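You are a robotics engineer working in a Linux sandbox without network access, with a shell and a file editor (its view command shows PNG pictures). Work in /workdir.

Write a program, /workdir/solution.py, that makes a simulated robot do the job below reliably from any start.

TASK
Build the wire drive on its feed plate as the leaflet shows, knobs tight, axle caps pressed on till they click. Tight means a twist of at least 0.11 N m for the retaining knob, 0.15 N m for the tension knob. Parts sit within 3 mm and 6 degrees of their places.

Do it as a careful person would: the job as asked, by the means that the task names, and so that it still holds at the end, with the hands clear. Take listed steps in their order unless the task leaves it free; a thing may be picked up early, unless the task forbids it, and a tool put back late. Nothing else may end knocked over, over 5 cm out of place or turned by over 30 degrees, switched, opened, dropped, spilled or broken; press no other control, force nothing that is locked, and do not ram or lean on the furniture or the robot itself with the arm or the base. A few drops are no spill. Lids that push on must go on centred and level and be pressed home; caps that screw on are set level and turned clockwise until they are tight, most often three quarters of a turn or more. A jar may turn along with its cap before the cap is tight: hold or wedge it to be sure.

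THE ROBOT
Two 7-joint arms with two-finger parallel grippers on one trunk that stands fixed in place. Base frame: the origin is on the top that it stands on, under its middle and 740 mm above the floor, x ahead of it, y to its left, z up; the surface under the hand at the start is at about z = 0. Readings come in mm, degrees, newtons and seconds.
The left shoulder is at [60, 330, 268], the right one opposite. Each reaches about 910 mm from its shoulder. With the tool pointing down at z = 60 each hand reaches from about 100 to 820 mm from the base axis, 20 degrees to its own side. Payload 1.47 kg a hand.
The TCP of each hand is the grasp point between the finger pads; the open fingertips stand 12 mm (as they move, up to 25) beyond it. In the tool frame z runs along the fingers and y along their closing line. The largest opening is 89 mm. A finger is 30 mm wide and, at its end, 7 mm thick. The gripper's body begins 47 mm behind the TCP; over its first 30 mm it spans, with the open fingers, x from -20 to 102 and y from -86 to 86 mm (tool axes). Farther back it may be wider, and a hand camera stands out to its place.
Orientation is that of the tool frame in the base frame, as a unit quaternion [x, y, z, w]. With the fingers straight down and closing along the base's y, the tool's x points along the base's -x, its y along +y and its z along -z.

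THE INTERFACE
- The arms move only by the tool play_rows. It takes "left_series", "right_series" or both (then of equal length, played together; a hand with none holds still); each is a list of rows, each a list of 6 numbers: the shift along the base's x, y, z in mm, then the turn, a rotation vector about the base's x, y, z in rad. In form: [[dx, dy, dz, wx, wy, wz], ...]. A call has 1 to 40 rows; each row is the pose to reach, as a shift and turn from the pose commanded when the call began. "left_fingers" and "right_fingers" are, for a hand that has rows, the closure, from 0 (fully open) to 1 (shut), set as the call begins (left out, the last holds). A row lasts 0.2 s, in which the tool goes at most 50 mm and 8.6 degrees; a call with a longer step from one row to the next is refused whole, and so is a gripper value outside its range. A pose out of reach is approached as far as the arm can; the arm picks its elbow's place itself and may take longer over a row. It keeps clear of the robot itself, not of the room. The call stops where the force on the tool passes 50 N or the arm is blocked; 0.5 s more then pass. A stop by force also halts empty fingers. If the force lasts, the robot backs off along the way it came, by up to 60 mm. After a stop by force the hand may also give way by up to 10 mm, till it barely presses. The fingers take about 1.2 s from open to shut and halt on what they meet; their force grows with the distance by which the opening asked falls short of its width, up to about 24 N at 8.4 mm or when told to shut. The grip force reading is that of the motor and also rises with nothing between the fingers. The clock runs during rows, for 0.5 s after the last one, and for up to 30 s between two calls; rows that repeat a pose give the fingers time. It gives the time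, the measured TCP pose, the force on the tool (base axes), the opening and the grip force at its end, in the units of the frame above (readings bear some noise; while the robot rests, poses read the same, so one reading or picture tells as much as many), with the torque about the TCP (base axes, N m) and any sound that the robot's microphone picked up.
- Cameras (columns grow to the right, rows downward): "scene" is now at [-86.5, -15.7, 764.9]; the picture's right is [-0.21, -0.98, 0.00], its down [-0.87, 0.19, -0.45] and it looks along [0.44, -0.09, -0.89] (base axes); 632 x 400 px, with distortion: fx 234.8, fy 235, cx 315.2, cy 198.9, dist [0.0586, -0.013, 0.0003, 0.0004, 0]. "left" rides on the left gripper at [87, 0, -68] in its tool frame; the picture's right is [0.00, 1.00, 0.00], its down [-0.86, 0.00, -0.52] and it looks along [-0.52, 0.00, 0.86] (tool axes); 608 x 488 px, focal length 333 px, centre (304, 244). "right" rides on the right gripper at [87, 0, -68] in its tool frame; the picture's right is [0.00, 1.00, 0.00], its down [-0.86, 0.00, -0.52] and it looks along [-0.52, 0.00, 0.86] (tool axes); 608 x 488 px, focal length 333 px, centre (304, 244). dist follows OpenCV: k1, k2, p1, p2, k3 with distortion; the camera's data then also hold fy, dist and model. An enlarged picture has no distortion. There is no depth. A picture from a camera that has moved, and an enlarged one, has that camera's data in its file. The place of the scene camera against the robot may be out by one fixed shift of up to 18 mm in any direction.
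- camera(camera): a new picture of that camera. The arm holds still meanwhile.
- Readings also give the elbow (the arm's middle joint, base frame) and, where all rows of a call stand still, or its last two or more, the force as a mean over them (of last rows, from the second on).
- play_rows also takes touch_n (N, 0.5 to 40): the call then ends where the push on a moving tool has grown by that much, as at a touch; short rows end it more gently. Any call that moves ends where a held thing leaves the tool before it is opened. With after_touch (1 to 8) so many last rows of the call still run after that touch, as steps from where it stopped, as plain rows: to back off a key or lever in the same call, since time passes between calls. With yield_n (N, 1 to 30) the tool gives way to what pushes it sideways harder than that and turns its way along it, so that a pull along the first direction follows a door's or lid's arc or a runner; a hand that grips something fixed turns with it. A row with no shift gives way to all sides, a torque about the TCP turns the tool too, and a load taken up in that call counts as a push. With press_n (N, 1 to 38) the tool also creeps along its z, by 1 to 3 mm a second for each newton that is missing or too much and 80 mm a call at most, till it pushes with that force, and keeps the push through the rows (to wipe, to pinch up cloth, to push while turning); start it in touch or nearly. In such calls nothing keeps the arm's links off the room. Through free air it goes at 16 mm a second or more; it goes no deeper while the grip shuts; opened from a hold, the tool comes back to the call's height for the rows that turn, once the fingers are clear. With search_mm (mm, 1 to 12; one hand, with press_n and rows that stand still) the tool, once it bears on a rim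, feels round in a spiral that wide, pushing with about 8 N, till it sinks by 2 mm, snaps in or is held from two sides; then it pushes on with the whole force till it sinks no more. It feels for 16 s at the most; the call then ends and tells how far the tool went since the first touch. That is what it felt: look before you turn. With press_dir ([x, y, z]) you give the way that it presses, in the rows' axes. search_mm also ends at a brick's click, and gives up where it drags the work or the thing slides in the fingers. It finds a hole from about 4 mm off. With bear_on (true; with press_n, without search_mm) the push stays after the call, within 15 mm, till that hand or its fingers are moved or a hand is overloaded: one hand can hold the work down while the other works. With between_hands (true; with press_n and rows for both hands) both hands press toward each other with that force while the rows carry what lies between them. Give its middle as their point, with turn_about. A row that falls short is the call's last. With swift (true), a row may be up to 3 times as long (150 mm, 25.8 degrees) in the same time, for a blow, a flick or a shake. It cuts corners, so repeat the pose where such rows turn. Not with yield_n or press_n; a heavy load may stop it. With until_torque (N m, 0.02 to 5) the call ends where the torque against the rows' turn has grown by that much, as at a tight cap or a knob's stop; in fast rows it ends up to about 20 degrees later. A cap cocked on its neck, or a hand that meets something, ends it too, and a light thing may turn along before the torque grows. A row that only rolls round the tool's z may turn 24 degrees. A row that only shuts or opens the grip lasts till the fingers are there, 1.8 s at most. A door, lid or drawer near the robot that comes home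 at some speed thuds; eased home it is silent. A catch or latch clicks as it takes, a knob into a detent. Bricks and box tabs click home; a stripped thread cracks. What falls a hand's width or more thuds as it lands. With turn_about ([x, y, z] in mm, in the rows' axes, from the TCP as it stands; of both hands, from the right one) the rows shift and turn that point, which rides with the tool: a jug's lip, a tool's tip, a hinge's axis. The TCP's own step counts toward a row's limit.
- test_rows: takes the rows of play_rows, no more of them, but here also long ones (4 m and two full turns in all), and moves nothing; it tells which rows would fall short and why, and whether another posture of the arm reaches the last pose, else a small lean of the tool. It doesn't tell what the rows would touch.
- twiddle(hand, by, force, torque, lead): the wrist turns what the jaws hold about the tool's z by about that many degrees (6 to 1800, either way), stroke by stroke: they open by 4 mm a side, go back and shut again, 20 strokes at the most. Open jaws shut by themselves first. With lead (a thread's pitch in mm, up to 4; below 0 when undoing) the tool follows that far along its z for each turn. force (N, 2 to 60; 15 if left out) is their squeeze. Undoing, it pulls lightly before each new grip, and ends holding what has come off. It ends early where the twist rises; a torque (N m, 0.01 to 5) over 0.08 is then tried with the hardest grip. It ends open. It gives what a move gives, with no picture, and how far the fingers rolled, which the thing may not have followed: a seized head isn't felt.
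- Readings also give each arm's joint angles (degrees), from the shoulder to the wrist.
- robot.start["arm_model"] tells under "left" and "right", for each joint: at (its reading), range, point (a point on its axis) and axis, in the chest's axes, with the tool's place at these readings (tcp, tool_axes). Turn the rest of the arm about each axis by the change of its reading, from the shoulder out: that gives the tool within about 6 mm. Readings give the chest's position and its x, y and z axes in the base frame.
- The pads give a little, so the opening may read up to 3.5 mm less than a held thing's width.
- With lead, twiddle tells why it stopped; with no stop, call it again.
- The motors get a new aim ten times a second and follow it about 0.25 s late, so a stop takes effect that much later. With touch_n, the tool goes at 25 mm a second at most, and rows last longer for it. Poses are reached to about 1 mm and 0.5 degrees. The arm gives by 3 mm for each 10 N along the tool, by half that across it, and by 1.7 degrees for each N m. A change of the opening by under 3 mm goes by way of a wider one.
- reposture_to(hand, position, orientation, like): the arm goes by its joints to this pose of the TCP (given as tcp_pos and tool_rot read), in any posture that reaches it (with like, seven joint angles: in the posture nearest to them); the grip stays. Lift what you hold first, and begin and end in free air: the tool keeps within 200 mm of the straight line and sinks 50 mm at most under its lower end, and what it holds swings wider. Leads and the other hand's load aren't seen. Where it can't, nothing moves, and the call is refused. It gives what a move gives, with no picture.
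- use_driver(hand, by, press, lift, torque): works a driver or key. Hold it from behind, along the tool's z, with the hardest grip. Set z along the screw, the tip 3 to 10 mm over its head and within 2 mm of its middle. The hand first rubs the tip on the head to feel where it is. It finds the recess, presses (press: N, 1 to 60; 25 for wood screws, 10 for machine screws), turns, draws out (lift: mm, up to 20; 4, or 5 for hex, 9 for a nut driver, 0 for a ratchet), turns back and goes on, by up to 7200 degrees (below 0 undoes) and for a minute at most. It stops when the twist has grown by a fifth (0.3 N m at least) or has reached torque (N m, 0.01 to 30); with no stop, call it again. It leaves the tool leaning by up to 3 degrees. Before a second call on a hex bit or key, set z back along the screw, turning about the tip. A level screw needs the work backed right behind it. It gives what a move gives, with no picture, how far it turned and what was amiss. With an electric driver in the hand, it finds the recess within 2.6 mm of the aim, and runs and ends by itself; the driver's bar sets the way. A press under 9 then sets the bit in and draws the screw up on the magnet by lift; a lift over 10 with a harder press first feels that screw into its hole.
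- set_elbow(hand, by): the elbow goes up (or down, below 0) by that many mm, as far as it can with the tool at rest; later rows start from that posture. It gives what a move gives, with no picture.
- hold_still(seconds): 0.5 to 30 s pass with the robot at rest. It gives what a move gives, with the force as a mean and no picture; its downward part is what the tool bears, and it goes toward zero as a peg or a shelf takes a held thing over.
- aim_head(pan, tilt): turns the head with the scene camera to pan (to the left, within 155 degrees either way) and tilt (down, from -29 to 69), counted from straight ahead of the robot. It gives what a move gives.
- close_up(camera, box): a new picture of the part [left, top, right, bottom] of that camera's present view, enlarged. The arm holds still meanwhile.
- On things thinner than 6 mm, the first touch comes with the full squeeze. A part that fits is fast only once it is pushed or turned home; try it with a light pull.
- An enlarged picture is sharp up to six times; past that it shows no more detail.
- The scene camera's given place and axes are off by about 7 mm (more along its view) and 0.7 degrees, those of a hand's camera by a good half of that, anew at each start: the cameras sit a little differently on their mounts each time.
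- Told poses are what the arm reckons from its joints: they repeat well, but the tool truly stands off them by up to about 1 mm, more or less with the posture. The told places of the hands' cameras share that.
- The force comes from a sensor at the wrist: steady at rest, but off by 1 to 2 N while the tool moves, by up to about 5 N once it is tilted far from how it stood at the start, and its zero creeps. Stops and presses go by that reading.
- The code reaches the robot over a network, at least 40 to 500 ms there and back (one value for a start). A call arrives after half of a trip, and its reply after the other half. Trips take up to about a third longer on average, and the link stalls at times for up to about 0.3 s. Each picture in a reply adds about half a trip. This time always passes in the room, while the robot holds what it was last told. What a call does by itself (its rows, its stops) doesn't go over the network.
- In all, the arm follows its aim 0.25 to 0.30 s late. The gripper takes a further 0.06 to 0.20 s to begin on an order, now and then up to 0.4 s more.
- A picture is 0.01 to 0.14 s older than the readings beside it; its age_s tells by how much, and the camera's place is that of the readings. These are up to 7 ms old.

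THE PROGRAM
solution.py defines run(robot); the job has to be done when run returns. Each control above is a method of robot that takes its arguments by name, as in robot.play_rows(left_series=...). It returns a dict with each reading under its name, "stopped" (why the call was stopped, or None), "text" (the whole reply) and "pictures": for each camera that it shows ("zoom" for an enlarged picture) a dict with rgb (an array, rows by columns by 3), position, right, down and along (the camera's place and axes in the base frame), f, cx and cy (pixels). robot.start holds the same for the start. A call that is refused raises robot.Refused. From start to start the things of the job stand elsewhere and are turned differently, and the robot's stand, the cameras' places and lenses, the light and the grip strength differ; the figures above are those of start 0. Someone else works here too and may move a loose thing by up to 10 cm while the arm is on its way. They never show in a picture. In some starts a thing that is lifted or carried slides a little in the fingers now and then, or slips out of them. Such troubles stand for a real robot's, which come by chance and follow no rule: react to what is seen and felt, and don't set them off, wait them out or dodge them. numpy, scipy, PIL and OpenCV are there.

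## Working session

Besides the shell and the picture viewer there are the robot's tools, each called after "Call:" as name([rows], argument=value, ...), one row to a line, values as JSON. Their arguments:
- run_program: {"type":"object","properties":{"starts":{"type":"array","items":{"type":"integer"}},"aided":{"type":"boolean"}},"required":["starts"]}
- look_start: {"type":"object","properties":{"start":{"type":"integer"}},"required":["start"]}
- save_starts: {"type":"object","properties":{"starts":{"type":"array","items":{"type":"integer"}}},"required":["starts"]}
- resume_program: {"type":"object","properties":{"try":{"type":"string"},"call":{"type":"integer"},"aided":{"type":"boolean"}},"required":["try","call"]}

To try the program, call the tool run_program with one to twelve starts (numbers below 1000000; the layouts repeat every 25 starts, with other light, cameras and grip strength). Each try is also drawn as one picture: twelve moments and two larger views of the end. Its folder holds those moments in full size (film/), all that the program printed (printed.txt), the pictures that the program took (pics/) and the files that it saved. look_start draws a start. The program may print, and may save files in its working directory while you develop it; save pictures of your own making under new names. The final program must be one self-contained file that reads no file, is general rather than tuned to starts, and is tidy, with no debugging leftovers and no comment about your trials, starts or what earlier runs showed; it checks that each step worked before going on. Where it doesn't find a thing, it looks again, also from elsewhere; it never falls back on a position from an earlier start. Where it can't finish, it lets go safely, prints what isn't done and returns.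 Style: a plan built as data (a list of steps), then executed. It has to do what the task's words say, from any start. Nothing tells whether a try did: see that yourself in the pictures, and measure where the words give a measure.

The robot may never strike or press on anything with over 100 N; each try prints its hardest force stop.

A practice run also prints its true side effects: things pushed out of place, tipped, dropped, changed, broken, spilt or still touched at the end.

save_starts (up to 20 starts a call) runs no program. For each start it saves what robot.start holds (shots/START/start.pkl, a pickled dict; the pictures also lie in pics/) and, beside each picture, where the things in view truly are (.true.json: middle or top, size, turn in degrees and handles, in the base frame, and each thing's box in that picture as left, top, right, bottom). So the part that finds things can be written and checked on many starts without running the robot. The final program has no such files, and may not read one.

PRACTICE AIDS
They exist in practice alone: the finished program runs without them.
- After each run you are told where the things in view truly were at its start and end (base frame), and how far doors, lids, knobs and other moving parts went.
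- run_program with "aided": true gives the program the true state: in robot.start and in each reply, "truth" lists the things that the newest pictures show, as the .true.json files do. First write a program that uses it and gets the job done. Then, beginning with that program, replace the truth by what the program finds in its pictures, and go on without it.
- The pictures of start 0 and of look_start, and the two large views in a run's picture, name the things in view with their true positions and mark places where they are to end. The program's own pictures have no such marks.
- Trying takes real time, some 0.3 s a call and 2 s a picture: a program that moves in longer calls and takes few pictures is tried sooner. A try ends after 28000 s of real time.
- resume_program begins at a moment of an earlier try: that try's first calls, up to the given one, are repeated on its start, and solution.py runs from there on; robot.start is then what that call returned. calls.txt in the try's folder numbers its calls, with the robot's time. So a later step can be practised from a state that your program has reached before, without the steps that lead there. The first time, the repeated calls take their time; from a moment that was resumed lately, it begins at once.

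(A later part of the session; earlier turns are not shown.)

```bash
cd /workdir; cat src/60_job.py
```

```text
# ---------------------------------------------------------------- the job

CARRY_HEIGHT = 118.0       # of the underside of a part in the hand
SURVEYS = ([(bearing, 420, 310, 180, 0, 22) for bearing in (65, 22, -20, -58)],
           [(bearing, 330, 330, 180, 0, 15) for bearing in (40, 0, -40, -65)])
CALIBRATION_STOPS = ((55, 70), (140, -15), (220, 70), (305, -15), (260, 40), (180, 10), (100, 40), (70, 0))
RELAXING_HEIGHT = 260.0
ATTEMPTS = 6
TWISTING_HEIGHT = 38.0     # of the fingertips over the plate, where they sweep clear of the guides
THREAD_PITCH = 1.0
SEATING_TOLERANCE = 1.8
TORQUE_MARGIN = 1.7
ORDINARY_COST = 3.0        # of a pick and a seating with room to spare
WORST_PICK = 9.0


@dataclass(eq=False)
class Load:
    """A part in a hand."""
    arm: Arm
    kind: Kind
    grip: Grip
    held: np.ndarray       # its pose in the tool's frame

    @property
    def pose(self):
        return self.arm.pose @ self.held

    @property
    def gripped(self):
        return -4.5 < self.arm.opening - self.grip.width < 2.5

    def tool_for(self, pose):
        return pose @ np.linalg.inv(self.held)


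class Job:
    def __init__(self, robot):
        readings = dict(robot.start)
        self.robot = robot
        self.arms = [Arm(robot, side, readings) for side in SHOULDERS]
        self.bench = Bench()
        self.plate = self.leaflet = None
        self.loose = []         # the parts on the bench
        self.done = []          # the steps
        self.load = None
        self.active = self.arms[0]
        self.target = None      # the low pose that the working hand is bound for

    # -------- what stands where

    def leaflet_solids(self):
        return placed(LEAFLET_SOLIDS, self.leaflet) if self.leaflet is not None else []

    def tall_solids(self, arm):
        return KEEP_OUT + self.leaflet_solids() + [other.shoulder_solid() for other in self.arms if other is not arm]

    def assembly(self):
        """The plate with the parts on it, in its own frame."""
        return PLATE_SOLIDS + [solid for step in self.done for solid in placed(step.kind.solids, step.seat)]

    def fixed_solids(self):
        return ROBOT_SOLIDS + self.leaflet_solids() + placed(self.assembly(), self.plate)

    def solids(self, but=None):
        return self.fixed_solids() + [solid for part in self.loose if part is not but for solid in part.solids]

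    def in_region(self, place):
        return abs(apply(np.linalg.inv(self.plate), place)[0]) < 580 and -60 < place[0] < 760

    def take_stock(self, views):
        """Strikes off the loose parts that these views show to be gone, and adds those that were missing."""
        for part in list(self.loose):
            ratings = [rating for view in views if (rating := rate(view, part, self.solids(part), 3.0))]
            if ratings and max(rating.score for rating in ratings) < 0.3:
                self.loose.remove(part)
        for part in find_parts(views, self.fixed_solids(), self.in_region):
            rivals = [other for other in self.loose if overlap(part, other)]
            if self.missing(part.kind) > 0 and all(other.kind is not part.kind and other.score < part.score for other in rivals):
                self.loose = [other for other in self.loose if other not in rivals] + [part]
        for part in self.loose:
            orient(part, views, self.solids(part))

    # -------- getting about

    def make_way(self, arm):
        for other in self.arms:
            if other is not arm and not other.parked:
                self.swing(other, other.unpolar(PARK))
                other.untwist()

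    def travel(self, arm, goal, opening=None):
        """Takes the hand to a pose in the air above the work, with the other hand out of its way."""
        self.make_way(arm)
        self.active = arm
        self.swing(arm, goal, opening)

    def swing(self, arm, goal, opening=None):
        if arm.pose[2, 3] < TRAVEL_HEIGHT - 5:
            arm.move(at_height(arm.pose, TRAVEL_HEIGHT))
        for path, gap in arm.routes(arm.pose, goal, self.tall_solids(arm), max(arm.opening, opening or 0)):
            if gap > 45 or arm.reaches(path):
                return arm.follow(path, opening)
        raise OutOfReach(f"the {arm.side} hand has no clear way")

    def relax(self, arm):
        if arm.twisted:
            arm.move(at_height(arm.pose, RELAXING_HEIGHT))
            arm.untwist()

    def can_visit(self, arm, pose, opening):
        """Whether the hand can get above this pose and go down to it."""
        self.make_way(arm)
        start, above = at_height(arm.pose, max(arm.pose[2, 3], TRAVEL_HEIGHT)), at_height(pose, TRAVEL_HEIGHT)
        descent = [at_height(pose, z) for z in np.linspace(TRAVEL_HEIGHT, pose[2, 3] - 2, 10)]
        for path, _ in arm.routes(start, above, self.tall_solids(arm), opening):
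            return arm.reaches(thinned(path, MAX_ROWS - len(descent)) + descent)
        return False

    # -------- looking round

    def views_from(self, arm, poses):
        """A picture from each of the poses that the arm gets to."""
        for pose in poses:
            try:
                self.travel(arm, pose, FULL_OPENING)
            except OutOfReach:
                continue
            yield arm.look()

    def survey(self):
        views = []
        for arm in self.arms:
            self.swing(arm, arm.unpolar(PARK), FULL_OPENING)
        for stops in SURVEYS:
            for arm in self.arms:
                views += self.views_from(arm, [arm.unpolar(stop) for stop in stops])
            self.plate = find_plate(views)
            if self.plate is not None:
                break
        else:
            raise Setback("the feed plate was not found")
        for view in views:
            self.bench.add(view)
        self.leaflet = self.bench.find_leaflet(self.plate)
        for arm in sorted(self.arms, key=lambda arm: -np.linalg.norm(arm.shoulder - self.plate[:2, 3])):
            self.calibrate(arm)
        if not self.working_arms():
            raise Setback("no camera could be set on the plate")
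        self.take_stock([view for view in views if any(view.camera is arm.camera for arm in self.working_arms())])

    def calibrate(self, arm):
        """Learns the camera's mount and the plate's place from views all round the plate."""
        bearing, poses, views = arm.polar(self.plate @ DOWN)[0], [], []
        for roll, aside in CALIBRATION_STOPS:
            pose = at_height(arm.unpolar((bearing, 0, 0, roll, 0, 0)), PLATE_HEIGHT + 115)
            pose[:2, 3] = self.plate[:2, 3] + aside * pose[:2, 0]
            poses.append(arm.within_reach(pose))
        for view in self.views_from(arm, poses):
            views.append(view)
            if len(views) >= 4 and (result := calibrate(views, self.plate)):
                arm.camera.mount, arm.plate = result
                self.plate = arm.plate
                return

    def working_arms(self):
        return [arm for arm in self.arms if arm.plate is not None]

    def lookouts(self, arm, place):
        """Poses from which this arm's camera sees the bench round this place."""
        bearing, radius = arm.polar(frame(place) @ DOWN)[:2]
        for roll in sorted((60, 180, 300), key=lambda roll: abs(roll - arm.polar(arm.pose)[3])):
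            pose = arm.within_reach(arm.unpolar((bearing, radius, 230, roll, 0, 15)))
            for length in (0, 70, 140):
                if arm.gap([arm.backed(pose, length)], self.tall_solids(arm), FULL_OPENING) > 15:
                    if np.linalg.norm(arm.backed(pose, length)[:2, 3] - place[:2]) < 170:
                        yield arm.backed(pose, length)
                    break

    def missing(self, kind):
        return kind.count - sum(thing.kind is kind for thing in self.loose + self.done)

    def look_round(self, kind, place, tries):
        """Looks at the bench round this place from several sides, until no part of this kind is missing."""
        for arm in sorted(self.working_arms(), key=lambda arm: arm.parked * 200 + np.linalg.norm(arm.shoulder - place[:2])):
            for view in self.views_from(arm, self.lookouts(arm, place)):
                self.bench.add(view)
                self.take_stock([view])
                tries -= 1
                if self.missing(kind) <= 0 or not tries:
                    return

    def stock(self, kind):
        """The loose parts of this kind; while there is none, the bench is searched."""
        places = apply(self.plate, [(x, 0, -PLATE_HEIGHT) for x in (0, 220, -220, 440, -440)])
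        for tries, place, x in itertools.product((1, 3), places, (170, 470)):
            if parts := [part for part in self.loose if part.kind is kind]:
                return parts
            self.look_round(kind, np.array([x, place[1], 0]), tries)
        raise Setback(f"no {kind.name} was found")

    # -------- choosing a hold

    def choose(self, parts, grips, seat_options=None):
        """The arm, part, grip and the tool's poses at the bench and at the seat that leave the most room. Or None."""
        worst = WORST_PICK if seat_options else np.inf
        seat_options = functools.cache(seat_options or (lambda grip: None))
        pick_options = functools.cache(
            lambda part, grip: holds(part.kind, part.pose, grip, grip.opening, self.solids(part) + KEEP_OUT, 1.5))
        for _ in range(15):
            least, best = np.inf, None
            for grip in sorted(grips, key=lambda grip: grip.cost):
                if grip.cost + ORDINARY_COST > least:
                    break
                for part, arm in itertools.product(parts if seat_options(grip) != [] else [], self.working_arms()):
                    options = [arm.easiest(poses) for poses in (pick_options(part, grip), seat_options(grip)) if poses is not None]
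                    cost = grip.cost + sum(cost for cost, _ in options) + 1.2 * arm.parked
                    if cost < least and options[0][0] < worst:
                        least, best = cost, (arm, part, grip, *(pose for _, pose in options))
            if best is None:
                return None
            arm, part, grip, *poses = best
            log('   choice', arm.side, 'cost %.1f grip %.1f' % (least, grip.cost), *map(pose_text, poses))
            refused = next((pose for pose in poses if not self.can_visit(arm, pose, grip.opening)), None)
            if refused is None:
                return best
            arm.refused.append(refused)
        return None

    # -------- picking up and putting down

    def pick(self, arm, part, grip, tool):
        kind, hold = part.kind, grip.tool
        part.pose = tool @ np.linalg.inv(hold)
        self.target = tool
        self.travel(arm, at_height(tool, TRAVEL_HEIGHT), grip.width + 2 * PICK_GAP)
        turning = 3.0 if kind.period else 0.0
        pose, share = measure(arm.look(), kind.edges, part.pose, (2, 2, 0, 0, 0, turning), self.solids(part), 8,
                              (-6, -3, 0, 3, 6) if kind.period else (0,))
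        if share < 0.35:
            raise Missing(part)
        above = kind.height - apply(hold, (0, 0, fingertip(grip.width)))[2] + 16 * np.sin(np.radians(abs(grip.lean)))
        arm.move(raised(pose @ hold, above + 28), step=20)
        pose, share = measure(arm.look_at(apply(pose, kind.edges[:, 0]), 6), kind.edges, pose, (1, 1, 0, 0, 0, turning),
                              self.solids(part), 3)
        if share < 0.5:
            raise Missing(part)
        part.pose = pose
        arm.move(raised(pose @ hold, above + 4), step=10)
        if arm.feel(pose @ hold, 5):
            raise Setback(f"the fingers met something beside the {kind.name}")
        arm.set_fingers(0)
        if not -4.5 < arm.opening - grip.width < 1.5:
            raise Missing(part)
        self.loose.remove(part)
        held = np.linalg.inv(arm.pose) @ pose
        held[1, 3] = np.linalg.inv(hold)[1, 3]
        pose, share = measure(arm.look_at(apply(arm.pose @ held, kind.edges[:, 0]), 4), kind.edges, arm.pose @ held,
                              (1, 1, 0, 0, 0, turning), placed(kind.solids, arm.pose @ held))
        self.load = Load(arm, kind, grip, np.linalg.inv(arm.pose) @ pose)
        arm.move(raised(arm.pose, CARRY_HEIGHT), step=25)

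    def free_places(self):
        """Places on the bare bench, each with a cost for being near other things."""
        places = np.array([(x, y, 0.0) for x in range(200, 500, 20) for y in range(-500, 501, 20)])
        around = places[:, None] + ring(45, 0)
        room = distance(self.solids() + KEEP_OUT, places + (0, 0, 5), 150.0)
        usable = (self.bench.bare(around).mean(1) > 0.7) & (room > 55)
        far = np.linalg.norm(places - self.plate[:3, 3], axis=1)
        return sorted(zip((150 / room + far / 300)[usable], places[usable]), key=lambda pair: pair[0])

    def put_down(self):
        """Sets the held part on a free place on the bench."""
        load, arm = self.load, self.load.arm
        options = []
        for cost, place in self.free_places()[:60]:
            poses = [load.tool_for(flat(*place, yaw)) for yaw in range(0, 360, 45)]
            options += zip(cost + crowding(poses, load.grip.width + 2 * PICK_GAP, self.solids(), 4.0), poses)
        for _ in range(12):
            cost, tool = arm.easiest(options)
            if np.isfinite(cost) and self.can_visit(arm, tool, load.grip.width):
                break
            arm.refused += [tool] if np.isfinite(cost) else []
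        else:
            raise Setback(f"there is no place to put the {load.kind.name} down")
        self.travel(arm, raised(tool, CARRY_HEIGHT))
        arm.move(raised(tool, 45), step=25)
        arm.feel(raised(tool, -3), 4)
        self.loose.append(Part(load.kind, at_height(flat(*load.pose[:3, 3], yaw_of(load.pose)), 0), 1.0))
        self.let_go(PICK_GAP)
        self.withdraw(arm)

    def let_go(self, gap):
        self.load.arm.set_fingers(self.load.grip.width + 2 * gap)
        self.load = None

    @staticmethod
    def withdraw(arm):
        arm.move(at_height(arm.pose, max(arm.pose[2, 3], TRAVEL_HEIGHT + 10)), step=20)

    def fetch(self, step):
        """Picks up a part in a hold that suits its seat, first shifting it if it lies awkwardly. Gives that seat."""
        kind, solids = step.kind, self.fixed_solids()
        for _ in range(3):
            parts = self.stock(kind)
            choice = self.choose(parts, [grip for grip in GRIPS[kind] if not grip.lean],
                                 lambda grip: holds(kind, self.plate @ step.seat, grip, RELEASE_GAP, solids, 0.6))
            if choice:
                arm, part, grip, pick, tool = choice
                self.pick(arm, part, grip, pick)
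                self.target = tool
                return np.linalg.inv(self.plate) @ tool @ np.linalg.inv(grip.tool)
            choice = self.choose(parts, GRIPS[kind])
            if choice is None:
                break
            self.pick(*choice)
            self.put_down()
        raise Setback(f"there is no way to hold the {kind.name}")

    # -------- fitting

    def sight(self, step, seat):
        """From one picture above the seat: where the seat is, and how the part lies in the hand."""
        load, arm, kind = self.load, self.load.arm, step.kind
        plate, part = arm.plate, load.pose
        points = np.vstack([apply(part, kind.edges[:, 0]), apply(plate @ step.seat, circle(30, step.entry - step.seat[2, 3])[:, 0])])
        view = arm.look_at(points, 5)
        solids = placed(self.assembly(), plate) + placed(kind.solids, part)
        plate, plate_share = measure(view, PLATE_EDGES, plate, (0.8, 0.8, 0.3, 0, 0, 0.1), solids, 2)
        nominal = seen = plate @ seat
        if step.on_axle:
            axle, share = measure(view, circle(3.7, 0), at_height(seen, plate[2, 3] + step.entry), (1, 1, 0, 0, 0, 0), solids, 3)
            seen = at_height(axle, seen[2, 3]) if share > 0.5 else seen
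        part, share = measure(view, kind.edges, part, (1, 1, 1, 1, 1, 1 if kind.period else 0), placed(kind.solids, part), 3)
        if not load.gripped:
            raise Setback(f"the {kind.name} has slipped out")
        load.held = np.linalg.inv(view.tool) @ part
        return nominal, seen

    def insert(self, step, seat):
        """Brings the held part down on its pin or into its socket. Gives the seat as it was seen."""
        load, arm = self.load, self.load.arm
        for attempt in range(3):
            self.travel(arm, load.tool_for(at_height(arm.plate @ seat, CARRY_HEIGHT)))
            nominal, seen = self.sight(step, seat)
            goal = raised(load.tool_for(seen), step.thread)
            lead = step.entry - step.seat[2, 3] - step.thread
            arm.move(raised(goal, lead + 9), step=12)
            arm.move(raised(goal, lead + 2), step=3)
            arm.sounds = ""
            arm.feel(at_height(arm.pose, goal[2, 3] - 2), 8, step=3)
            if attempt and arm.pose[2, 3] - goal[2, 3] > SEATING_TOLERANCE:
                arm.search()
                arm.feel(at_height(arm.pose, goal[2, 3] - 2), 8, step=3)
            for force in (16, 28) if step.click else ():
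                if "snap" not in arm.sounds and arm.pose[2, 3] - goal[2, 3] < lead - 1:
                    arm.feel(raised(arm.pose, -15), force, step=2)
            log('   SHORT', step.name, round(arm.pose[2, 3] - goal[2, 3], 1), 'lateral', (arm.pose - goal)[:2, 3], arm.sounds)
            if arm.pose[2, 3] - goal[2, 3] < SEATING_TOLERANCE and load.gripped:
                if step.on_axle:
                    arm.move(raised(frame((nominal - seen)[:3, 3]) @ goal, 0.3))
                return nominal
            arm.move(raised(arm.pose, CARRY_HEIGHT - load.pose[2, 3]), step=12)
        raise Setback(f"the {step.kind.name} does not go home")

    def tighten(self, step, seat, arm, width, turns):
        """Runs the knob down by so many turns in a light grip, then twists it until it is tight."""
        place = (*seat[:2, 3], PLATE_HEIGHT + TWISTING_HEIGHT + fingertip(width))
        arm.move(flat(*place, yaw_of(arm.pose)) @ DOWN)
        left = 360.0 * turns
        for _ in range(12):
            if left > 20:
                arm.stroke(place, -1, width + 6)
                left -= arm.stroke(place, 1, width - 3, left)
        for _ in range(5):
            arm.move(flat(*place, yaw_of(arm.pose)) @ DOWN, width + 6)
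            reply = arm.call("twiddle", hand=arm.side, by=720, torque=TORQUE_MARGIN * step.torque, lead=THREAD_PITCH)
            if "rose to the torque" in (reply["stopped"] or "") and self.is_seated(step, seat, arm):
                return
        raise Setback(f"the {step.kind.name} does not get tight")

    def is_seated(self, step, seat, arm):
        """Whether the camera, from where it is, shows the part on its seat."""
        kind = step.kind
        view = arm.look_at(apply(seat, kind.edges[:, 0]), 8)
        pose, share = measure(view, kind.edges, seat, lying_flat(kind, 1), placed(self.assembly(), arm.plate)
                              + placed(kind.solids, seat), 3, (-3, 0, 3) if kind.period else (0,))
        log('   SEATED', step.name, (pose - seat)[:2, 3], round(wrap(yaw_of(pose) - yaw_of(seat)), 1), round(share, 2))
        return (share > 0.55 and np.linalg.norm((pose - seat)[:2, 3]) < 2.2
                and abs(wrap(yaw_of(pose) - yaw_of(seat))) < 5)

    def confirm(self, step, seat, arm):
        for angle in (0, 60, 120):
            roll = arm.polar(arm.pose)[3]
            if angle:
                self.swing(arm, arm.pose @ turn("z", angle * arm.sign * np.sign(roll - 180)))
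            if self.is_seated(step, seat, arm):
                return
        raise Setback(f"the {step.kind.name} is not seen on its seat")

    def fit(self, step):
        seat = self.insert(step, self.fetch(step))
        arm, width = self.load.arm, self.load.grip.width
        self.let_go(RELEASE_GAP)
        if step.torque:
            self.tighten(step, seat, arm, width, step.thread / THREAD_PITCH - 0.8)
        self.withdraw(arm)
        if not step.torque:
            self.confirm(step, seat, arm)
        self.done.append(step)
        self.relax(arm)

    # -------- setbacks

    def empty_hand(self):
        """Leaves the working hand empty and in the air."""
        arm = self.active
        if self.load and self.load.gripped:
            arm.move(raised(arm.pose, max(0.0, CARRY_HEIGHT - self.load.pose[2, 3])), step=20)
            return self.put_down()
        self.load = None
        arm.set_fingers(min(arm.opening + 2 * RELEASE_GAP, FULL_OPENING))
        self.withdraw(arm)

    def carry_out(self, step):
        for _ in range(ATTEMPTS):
            try:
                return self.fit(step)
            except Setback as setback:
                if step in self.done:
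                    return
                print(f"{step.name}: {setback}")
                place = self.active.pose[:3, 3] * (1, 1, 0)
                if not isinstance(setback, Missing) and self.target is not None:
                    self.active.refused.append(self.target) if isinstance(setback, OutOfReach) else None
                self.empty_hand()
                if isinstance(setback, Missing):
                    self.loose.remove(setback.part)
                if not isinstance(setback, OutOfReach):
                    self.look_round(step.kind, place, 5)
        raise Setback(f"{step.name} failed {ATTEMPTS} times")

    def stand_clear(self):
        if self.load:
            with contextlib.suppress(Setback):
                self.empty_hand()
        for arm in self.arms:
            with contextlib.suppress(Setback):
                arm.move(at_height(arm.pose, max(arm.pose[2, 3], RELAXING_HEIGHT)))


def run(robot):
    job = Job(robot)
    try:
        job.survey()
        for step in PLAN:
            job.carry_out(step)
    except Setback as setback:
        print(f"Stopping: {setback}")
    job.stand_clear()
    undone = [step.name for step in PLAN if step not in job.done]
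    print("Not done: " + "; ".join(undone) if undone else "The wire drive is built.")
```

```bash
cd /workdir; cat src/00_head.py src/05_solids.py src/40_arm.py
```

```text
"""Builds the four-roll wire drive on its feed plate, in the order of the leaflet.

Lengths are in mm and angles in degrees unless said otherwise; poses are 4 x 4 matrices in the base frame.
"""
import contextlib
import functools
import itertools
from dataclasses import dataclass, field

import cv2
import numpy as np
from scipy.optimize import least_squares
from scipy.spatial.transform import Rotation


# ---------------------------------------------------------------- poses

def frame(position=(0, 0, 0), rotation=np.eye(3)):
    pose = np.eye(4)
    pose[:3, :3], pose[:3, 3] = rotation, position
    return pose


def turn(axis, degrees):
    i, j = {"x": (1, 2), "y": (2, 0), "z": (0, 1)}[axis]
    c, s = np.cos(np.radians(degrees)), np.sin(np.radians(degrees))
    pose = np.eye(4)
    pose[i, i], pose[i, j], pose[j, i], pose[j, j] = c, -s, s, c
    return pose


def flat(x, y, z, yaw=0.0):
    """An upright pose."""
    return frame((x, y, z)) @ turn("z", yaw)


def raised(pose, height):
    return frame((0, 0, height)) @ pose


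def at_height(pose, z):
    return raised(pose, z - pose[2, 3])


def twist(values):
    """A shift followed by a turn, given as a rotation vector in degrees."""
    return frame(values[:3], cv2.Rodrigues(np.radians(np.asarray(values[3:6], float)))[0])


def apply(pose, points):
    return np.asarray(points, float) @ pose[:3, :3].T + pose[:3, 3]


def yaw_of(pose):
    return np.degrees(np.arctan2(-pose[0, 1], pose[1, 1]))


def wrap(degrees, period=360.0):
    return (degrees + period / 2) % period - period / 2


# ---------------------------------------------------------------- edges of flat faces
# An edge point is three vectors: its place, the way off its face, and the way along the edge.

def circle(radius, z, x=0.0, y=0.0, hole=False):
    angles = np.linspace(0, 2 * np.pi, int(np.clip(5 * radius, 16, 64)), endpoint=False)
    out = np.column_stack([np.cos(angles), np.sin(angles), 0 * angles])
    return np.stack([radius * out + (x, y, z), -out if hole else out, np.cross((0, 0, 1), out)], axis=1)


def line(a, b, z, pitch=1.5):
    """An edge from a to b with its face on the left."""
    a, b = np.array([*a, z], float), np.array([*b, z], float)
    length = np.linalg.norm(b - a)
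    along = (b - a) / length
    places = a + np.linspace(1.2, length - 1.2, max(int(length / pitch), 3))[:, None] * along
    return np.stack(np.broadcast_arrays(places, np.cross(along, (0, 0, 1)), along), axis=1)


def rectangle(x0, x1, y0, y1, z, pitch=1.5):
    corners = [(x0, y0), (x1, y0), (x1, y1), (x0, y1), (x0, y0)]
    return np.concatenate([line(a, b, z, pitch) for a, b in zip(corners, corners[1:])])


def moved(pose, edges):
    out = edges @ pose[:3, :3].T
    out[:, 0] += pose[:3, 3]
    return out


CAMERA_IN_TOOL = frame((86.6, 0.0, -67.66), np.array([[0, -0.8559, -0.5171], [1, 0, 0], [0, -0.5171, 0.8559]]))
MIN_EDGE_SLOPE = 3.0      # grey levels per pixel
FIELD_BORDER = 64         # pixels of padding round a direction field
EDGE_REDUNDANCY = 6.0     # neighbouring edge points share their errors


# ---------------------------------------------------------------- solids

@dataclass
class Solid:
    """A box whose upright edges may be rounded, as far as a cylinder."""
    pose: np.ndarray
    half: np.ndarray
    radius: float = 0.0

    def at(self, pose):
        return Solid(pose @ self.pose, self.half, self.radius)

    def distance(self, points):
        local = np.abs((points - self.pose[:3, 3]) @ self.pose[:3, :3]) - self.half
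        x, y, z = local[..., 0] + self.radius, local[..., 1] + self.radius, local[..., 2]
        side = np.hypot(np.maximum(x, 0), np.maximum(y, 0)) + np.minimum(np.maximum(x, y), 0) - self.radius
        return np.hypot(np.maximum(side, 0), np.maximum(z, 0)) + np.minimum(np.maximum(side, z), 0)

    def skin(self, pitch):
        """Points on the surface."""
        axes = [np.linspace(-1, 1, int(np.ceil(2 * h / pitch)) + 1) for h in self.half]
        unit = np.stack(np.meshgrid(*axes), -1).reshape(-1, 3)
        unit = unit[np.abs(unit).max(1) == 1]
        if self.radius:
            flat_part = unit[:, :2]
            flat_part *= (np.abs(flat_part).max(1) / np.maximum(np.linalg.norm(flat_part, axis=1), 1e-9))[:, None]
        return apply(self.pose, unit * self.half)


def box(x0, x1, y0, y1, z0, z1):
    low, high = np.array([x0, y0, z0], float), np.array([x1, y1, z1], float)
    return Solid(frame((low + high) / 2), np.abs(high - low) / 2)


def post(radius, z0, z1, x=0.0, y=0.0):
    return Solid(frame((x, y, (z0 + z1) / 2)), np.array([radius, radius, abs(z1 - z0) / 2]), radius)


def placed(solids, pose):
    return [solid.at(pose) for solid in solids]


def distance(solids, points, limit=40.0):
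    """How far each point is from the nearest solid, up to the limit."""
    points = np.asarray(points, float)
    out = np.full(points.shape[:-1], limit)
    low, high = points.reshape(-1, 3).min(0) - limit, points.reshape(-1, 3).max(0) + limit
    for solid in solids:
        extent, middle = np.abs(solid.pose[:3, :3]) @ solid.half, solid.pose[:3, 3]
        if (middle + extent > low).all() and (middle - extent < high).all():
            out = np.minimum(out, solid.distance(points))
    return out


def hidden(solids, points, eye):
    """Which points have a solid between them and the eye."""
    start, towards = np.asarray(points, float), eye - np.asarray(points, float)
    blocked = np.zeros(len(start), bool)
    first = 2.0 / np.linalg.norm(towards, axis=1)
    for solid in solids:
        origin, ray = (start - solid.pose[:3, 3]) @ solid.pose[:3, :3], towards @ solid.pose[:3, :3] + 1e-9
        bounds = np.sort([(-solid.half - origin) / ray, (solid.half - origin) / ray], axis=0)
        enter, leave = np.maximum(bounds[0].max(1), first), np.minimum(bounds[1].min(1), 0.95)
        if solid.radius:
            nearest = np.clip(-(origin * ray)[:, :2].sum(1) / (ray[:, :2] ** 2).sum(1), enter, leave)
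            enter[np.linalg.norm((origin + nearest[:, None] * ray)[:, :2], axis=1) > solid.radius] = np.inf
        blocked |= enter < leave
    return blocked


# ---------------------------------------------------------------- the gripper, in its tool frame

FULL_OPENING = 88.8


def fingertip(opening):
    """How far the fingertips stand beyond the TCP: they swing on links 55 mm long."""
    return np.sqrt(55.0 ** 2 - (opening / 2 - 8.94) ** 2) - 29.7


def fingers(opening, margin=0.0):
    tip, sections = fingertip(opening), []
    for side in (-1, 1):
        for low, high, thick, wide in ((0, 11, 7, 16), (11, 42, 14, 16), (42, 52, 22, 16), (52, 62, 37, 9), (62, 90, 58, 9)):
            outer = min(opening / 2 + thick, 86) + margin
            sections.append(box(-wide - margin, wide + margin, side * (opening / 2 - margin), side * outer,
                                tip - high, tip - low + margin))
    return sections


HAND_BODY = [box(-28, 28, -60, 60, -150, -47), box(20, 103, -26, 26, -110, -47), post(50, -260, -150)]




# ---------------------------------------------------------------- the arms

DOWN = turn("y", 180)
ROW_SHIFT, ROW_TURN, ROW_ROLL, MAX_ROWS, SETTLING_ROWS = 44.0, 7.8, 22.0, 40, 2
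ROLL_LIMIT = 155.0
SHOULDER_HEIGHT, WRIST_LENGTH, WRIST_OFFSET = 268.0, 247.0, 76.0
SHORTEST_SPAN, LONGEST_SPAN = 138.0, 642.0      # from the shoulder to the wrist's bend
NEAREST, FARTHEST = 200.0, 670.0                # of the wrist from the shoulder's axis, for a look from above
TRAVEL_HEIGHT = 145.0                           # of the TCP of an empty hand
ROLL_RANGE = (30.0, 330.0)
ROUTE_MARGIN = 15.0
MAX_SLANT = 0.65
PARK = (100, 500, 330, 180, 0, 0)      # so far round that its elbow and shoulder leave the middle free


class Setback(Exception):
    """Something did not go as planned; the step may be tried again."""


class OutOfReach(Setback):
    """The arm cannot go where it was asked to."""


class Missing(Setback):
    def __init__(self, part):
        super().__init__(f"the {part.kind.name} is not where it was")
        self.part = part


def thinned(poses, count):
    return [poses[index] for index in np.unique(np.linspace(0, len(poses) - 1, count).round().astype(int))]


@functools.cache
def hand_skin(opening):
    solids = fingers(opening)
    return np.concatenate([solid.skin(3.5 if index % 5 < 2 else 7.0) for index, solid in enumerate(solids)]
                          + [solid.skin(14.0) for solid in HAND_BODY])


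def spread_over(poses, points):
    """The points in each of the poses."""
    poses = np.asarray(poses)
    return points @ poses[:, :3, :3].transpose(0, 2, 1) + poses[:, None, :3, 3]


def drawn_back(pose, rise):
    """The tool's pose so much higher on its way down, which is along the fingers unless they lean far."""
    slant = pose[:2, 2] / pose[2, 2]
    return frame((*slant * rise / max(1.0, np.linalg.norm(slant) / MAX_SLANT), rise)) @ pose


def hovering(pose, z=TRAVEL_HEIGHT):
    return drawn_back(pose, max(0.0, z - pose[2, 3]))


def wrist_of(pose):
    return pose[:2, 3] - WRIST_LENGTH * pose[:2, 2]


class Arm:
    def __init__(self, robot, side, readings):
        self.robot, self.side, self.readings = robot, side, readings
        self.sign = 1 if side == "left" else -1
        self.shoulder = SHOULDERS[side]
        self.camera = Camera()
        self.plate = None              # the plate's pose as this arm reckons it
        self.refused = []              # poses that proved out of reach
        self.sounds = ""
        self.offset = np.zeros(3)      # from the TCP as it is read to the TCP as the camera's place has it

    def reading(self, name):
        return np.asarray(self.readings[f"{self.side}_{name}"], float)

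    @property
    def pose(self):
        return frame(self.reading("tcp_pos") + self.offset, Rotation.from_quat(self.reading("tool_rot")).as_matrix())

    @property
    def opening(self):
        return float(self.reading("grip_width"))

    @property
    def parked(self):
        return np.linalg.norm((self.pose - self.unpolar(PARK))[:3, 3]) < 20

    @property
    def twisted(self):
        return abs(self.reading("joint angles")[2]) > 40

    def call(self, control, **arguments):
        try:
            reply = getattr(self.robot, control)(**arguments)
        except self.robot.Refused as refusal:
            raise OutOfReach(f"{control} was refused: {refusal}") from None
        self.readings.update(reply)
        self.sounds += str(reply.get("heard", ""))
        return reply

    def polar(self, pose):
        """A pose as this arm sees it: bearing (outward), radius, height, roll of the wrist, and two leans."""
        x, y = pose[:2, 3] - self.shoulder
        bearing = np.degrees(np.arctan2(y, x))
        yaw, side_lean, lean = Rotation.from_matrix((pose @ DOWN)[:3, :3]).as_euler("ZXY", degrees=True)
        return np.array([self.sign * bearing, np.hypot(x, y), pose[2, 3], self.sign * (yaw - bearing) % 360, side_lean, lean])

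    def unpolar(self, values):
        bearing, radius, z, roll, side_lean, lean = values
        return (flat(*self.shoulder, z, self.sign * bearing) @ flat(radius, 0, 0, self.sign * roll)
                @ turn("x", side_lean) @ turn("y", lean) @ DOWN)

    def span(self, pose):
        x, y, z = apply(np.linalg.inv(pose), (*self.shoulder, SHOULDER_HEIGHT))
        return np.hypot(np.hypot(x, y) - WRIST_OFFSET, z + WRIST_LENGTH)

    def strain(self, pose):
        """A cost that is low for a comfortable pose, rises near the arm's limits and is infinite beyond them."""
        own = np.linalg.norm(wrist_of(pose) - self.shoulder)
        other = np.linalg.norm(wrist_of(pose) - self.shoulder * (1, -1))
        roll = self.sign * (yaw_of(pose) - np.degrees(np.arctan2(*(pose[:2, 3] - self.shoulder)[::-1]))) % 360
        slack = np.array([self.span(pose) - SHORTEST_SPAN, LONGEST_SPAN - max(map(self.span, (pose, hovering(pose)))),
                          own - 155, other - 115, 2 * (roll - ROLL_RANGE[0]), 2 * (ROLL_RANGE[1] - roll)])
        cost = np.inf if slack.min() < 0 else np.exp(-slack / 30) @ (2, 1, 1, 8, 1, 1) + own / 1000
        for refused in self.refused:
            apart = np.linalg.norm(wrist_of(refused) - wrist_of(pose)) + abs(refused[2, 3] - pose[2, 3])
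            turned = abs(wrap(yaw_of(refused) - yaw_of(pose)))
            cost += np.inf if apart < 8 and turned < 15 else np.exp(-(apart / 40) ** 2) * (1 + 4 * np.exp(-(turned / 45) ** 2))
        return float(cost)

    def easiest(self, options):
        return min(((cost + self.strain(pose), pose) for cost, pose in options), key=lambda pair: pair[0],
                   default=(np.inf, None))

    def arc(self, start, goal):
        """Poses from start to goal that go round the shoulder and never wind the wrist past its stop."""
        a, b = self.polar(start), self.polar(goal)
        change = b - a
        shift = np.linalg.norm([np.radians(change[0]) * max(a[1], b[1]), change[1], change[2]])
        angle = abs(change[0] + change[3]) + np.hypot(change[4], change[5])
        count = int(np.ceil(max(shift / ROW_SHIFT, angle / ROW_TURN)))
        return [self.unpolar(a + change * (index + 1) / count) for index in range(count)]

    def within_reach(self, pose):
        values = self.polar(pose)
        radius = np.linalg.norm(wrist_of(pose) - self.shoulder)
        values[1] += np.clip(radius, NEAREST, FARTHEST) - radius
        return self.unpolar(values)

    def backed(self, pose, length):
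        """The pose shifted towards the open space in front of the robot."""
        way = (self.unpolar((-35, 400, 0, 0, 0, 0)) - pose)[:3, 3] * (1, 1, 0)
        return frame(way * min(1.0, length / (np.linalg.norm(way) + 1e-9))) @ pose

    @staticmethod
    def gap(poses, solids, opening):
        skin = np.concatenate([solid.skin(16.0) for solid in HAND_BODY + fingers(opening)])
        return distance(solids, spread_over(poses, skin), 60.0).min()

    def routes(self, start, goal, solids, opening):
        """Arcs that keep the hand off the solids, each with its least gap; some back into the open before they turn."""
        margin = min(ROUTE_MARGIN, self.gap([start, goal], solids, opening) - 2)
        for first, last in sorted(itertools.product((0, 70, 150), repeat=2), key=sum):
            stops = [start, self.backed(start, first), self.backed(goal, last), goal]
            path = [pose for a, b in zip(stops, stops[1:]) if not np.allclose(a, b) for pose in self.arc(a, b)] or [goal]
            if (gap := self.gap(path, solids, opening)) > margin:
                yield path, gap

    def shoulder_solid(self):
        """The housing that stands out sideways from the shoulder."""
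        return box(-62, 62, 0, -125 * self.sign, 195, 345).at(flat(*self.shoulder, 0, self.sign * PARK[0]))

    def untwist(self):
        """Brings the elbow back over the line from the shoulder to the hand."""
        angles, pose = self.reading("joint angles"), self.pose
        if self.twisted:
            bearing, _, _, roll, _, _ = self.polar(pose)
            self.call("reposture_to", hand=self.side, position=list(self.reading("tcp_pos")),
                      orientation=list(Rotation.from_matrix(pose[:3, :3]).as_quat()),
                      like=[-bearing, angles[1], 0, angles[3], 0, angles[5], roll - 180])

    def rows(self, poses):
        """The poses as shifts and turns from here; a turn goes on growing past the half circle."""
        here, spin, rows = self.pose, np.zeros(3), []
        for pose in poses:
            short = Rotation.from_matrix(pose[:3, :3] @ here[:3, :3].T).as_rotvec()
            spin = min(short, short * (1 - 2 * np.pi / max(np.linalg.norm(short), 0.1)),
                       key=lambda other: np.linalg.norm(other - spin))
            rows.append([*map(float, pose[:3, 3] - here[:3, 3]), *map(float, spin)])
        return {f"{self.side}_series": rows}

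    def reaches(self, poses):
        return "fall short" not in self.robot.test_rows(**self.rows(thinned(poses, MAX_ROWS)))["text"]

    def play(self, poses, opening=None, **options):
        """Moves through the poses, and tells why it was stopped, if it was."""
        if opening is not None:
            options[f"{self.side}_fingers"] = float(np.clip(1 - opening / FULL_OPENING, 0, 1))
        return self.call("play_rows", **self.rows(poses), **options)["stopped"]

    def line(self, goal, step=ROW_SHIFT):
        """Poses on the straight way to the goal."""
        here = self.pose
        shift = goal[:3, 3] - here[:3, 3]
        spin = Rotation.from_matrix(goal[:3, :3] @ here[:3, :3].T).as_rotvec()
        count = max(1, int(np.ceil(max(np.linalg.norm(shift) / step, np.degrees(np.linalg.norm(spin)) / ROW_TURN))))
        return [frame(here[:3, 3] + shift * share, Rotation.from_rotvec(spin * share).as_matrix() @ here[:3, :3])
                for share in np.linspace(0, 1, count + 1)[1:]]

    def follow(self, path, opening=None):
        path = path + SETTLING_ROWS * path[-1:]
        for poses in np.array_split(path, -(-len(path) // MAX_ROWS)):
            if stopped := self.play(poses, opening):
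                raise Setback(f"the {self.side} hand was stopped: {stopped}")
            if np.linalg.norm(self.pose[:3, 3] - poses[-1][:3, 3]) > 3 and "out of reach" in self.readings["text"]:
                raise OutOfReach(f"the {self.side} hand fell short")

    def move(self, goal, opening=None, step=ROW_SHIFT):
        self.follow(self.line(goal, step), opening)

    def feel(self, goal, force, step=5.0):
        """Moves straight to the goal unless the hand meets something, and tells whether it did."""
        stopped = self.play(self.line(goal, step), touch_n=force)
        if stopped and "as much as was asked" not in stopped:
            raise Setback(f"the {self.side} hand was stopped: {stopped}")
        return bool(stopped)

    def search(self):
        """Feels round for the hole, then takes the push off again."""
        self.play([self.pose], press_n=10, search_mm=4, press_dir=[0, 0, -1])
        self.move(raised(self.pose, 0.5))

    def stroke(self, place, way, opening, most=360.0):
        """Sets the fingers and rolls the upright hand about this place, clockwise for a `way` of 1. Tells how far."""
        sweep = np.clip(ROLL_LIMIT + way * self.sign * self.reading("joint angles")[6], 0, most)
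        yaw, angles = yaw_of(self.pose), np.linspace(0, sweep, int(sweep // ROW_ROLL) + 2)
        if stopped := self.play([flat(*place, yaw - way * angle) @ DOWN for angle in (0, *angles)], opening):
            raise Setback(f"the {self.side} hand was stopped: {stopped}")
        return sweep

    def set_fingers(self, opening):
        self.play([self.pose], opening)

    def view(self, picture):
        view = View(picture, self.camera, self.opening)
        self.offset = view.tool[:3, 3] - self.reading("tcp_pos")
        return view

    def look(self):
        return self.view(self.robot.camera(camera=self.side)["pictures"][self.side])

    def look_at(self, points, border):
        """An enlarged picture of these points and `border` mm round them."""
        eye = self.pose @ CAMERA_IN_TOOL @ twist(self.camera.mount)
        local = apply(np.linalg.inv(eye), points)
        picture = self.robot.start["pictures"][self.side]
        size = np.array(np.shape(picture["rgb"])[1::-1], float)
        pixels = (picture["cx"], picture["cy"]) + picture["f"] * local[:, :2] / local[:, 2:]
        half = (np.ptp(pixels, axis=0) / 2 + border * picture["f"] / local[:, 2].min()) / size
        half = np.clip(half.max(), 1 / 12, 1 / 2) * size
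        middle = np.clip((pixels.min(0) + pixels.max(0)) / 2, half, size - half)
        reply = self.robot.close_up(camera=self.side, box=[*map(float, middle - half), *map(float, middle + half)])
        return self.view(reply["pictures"]["zoom"])
```

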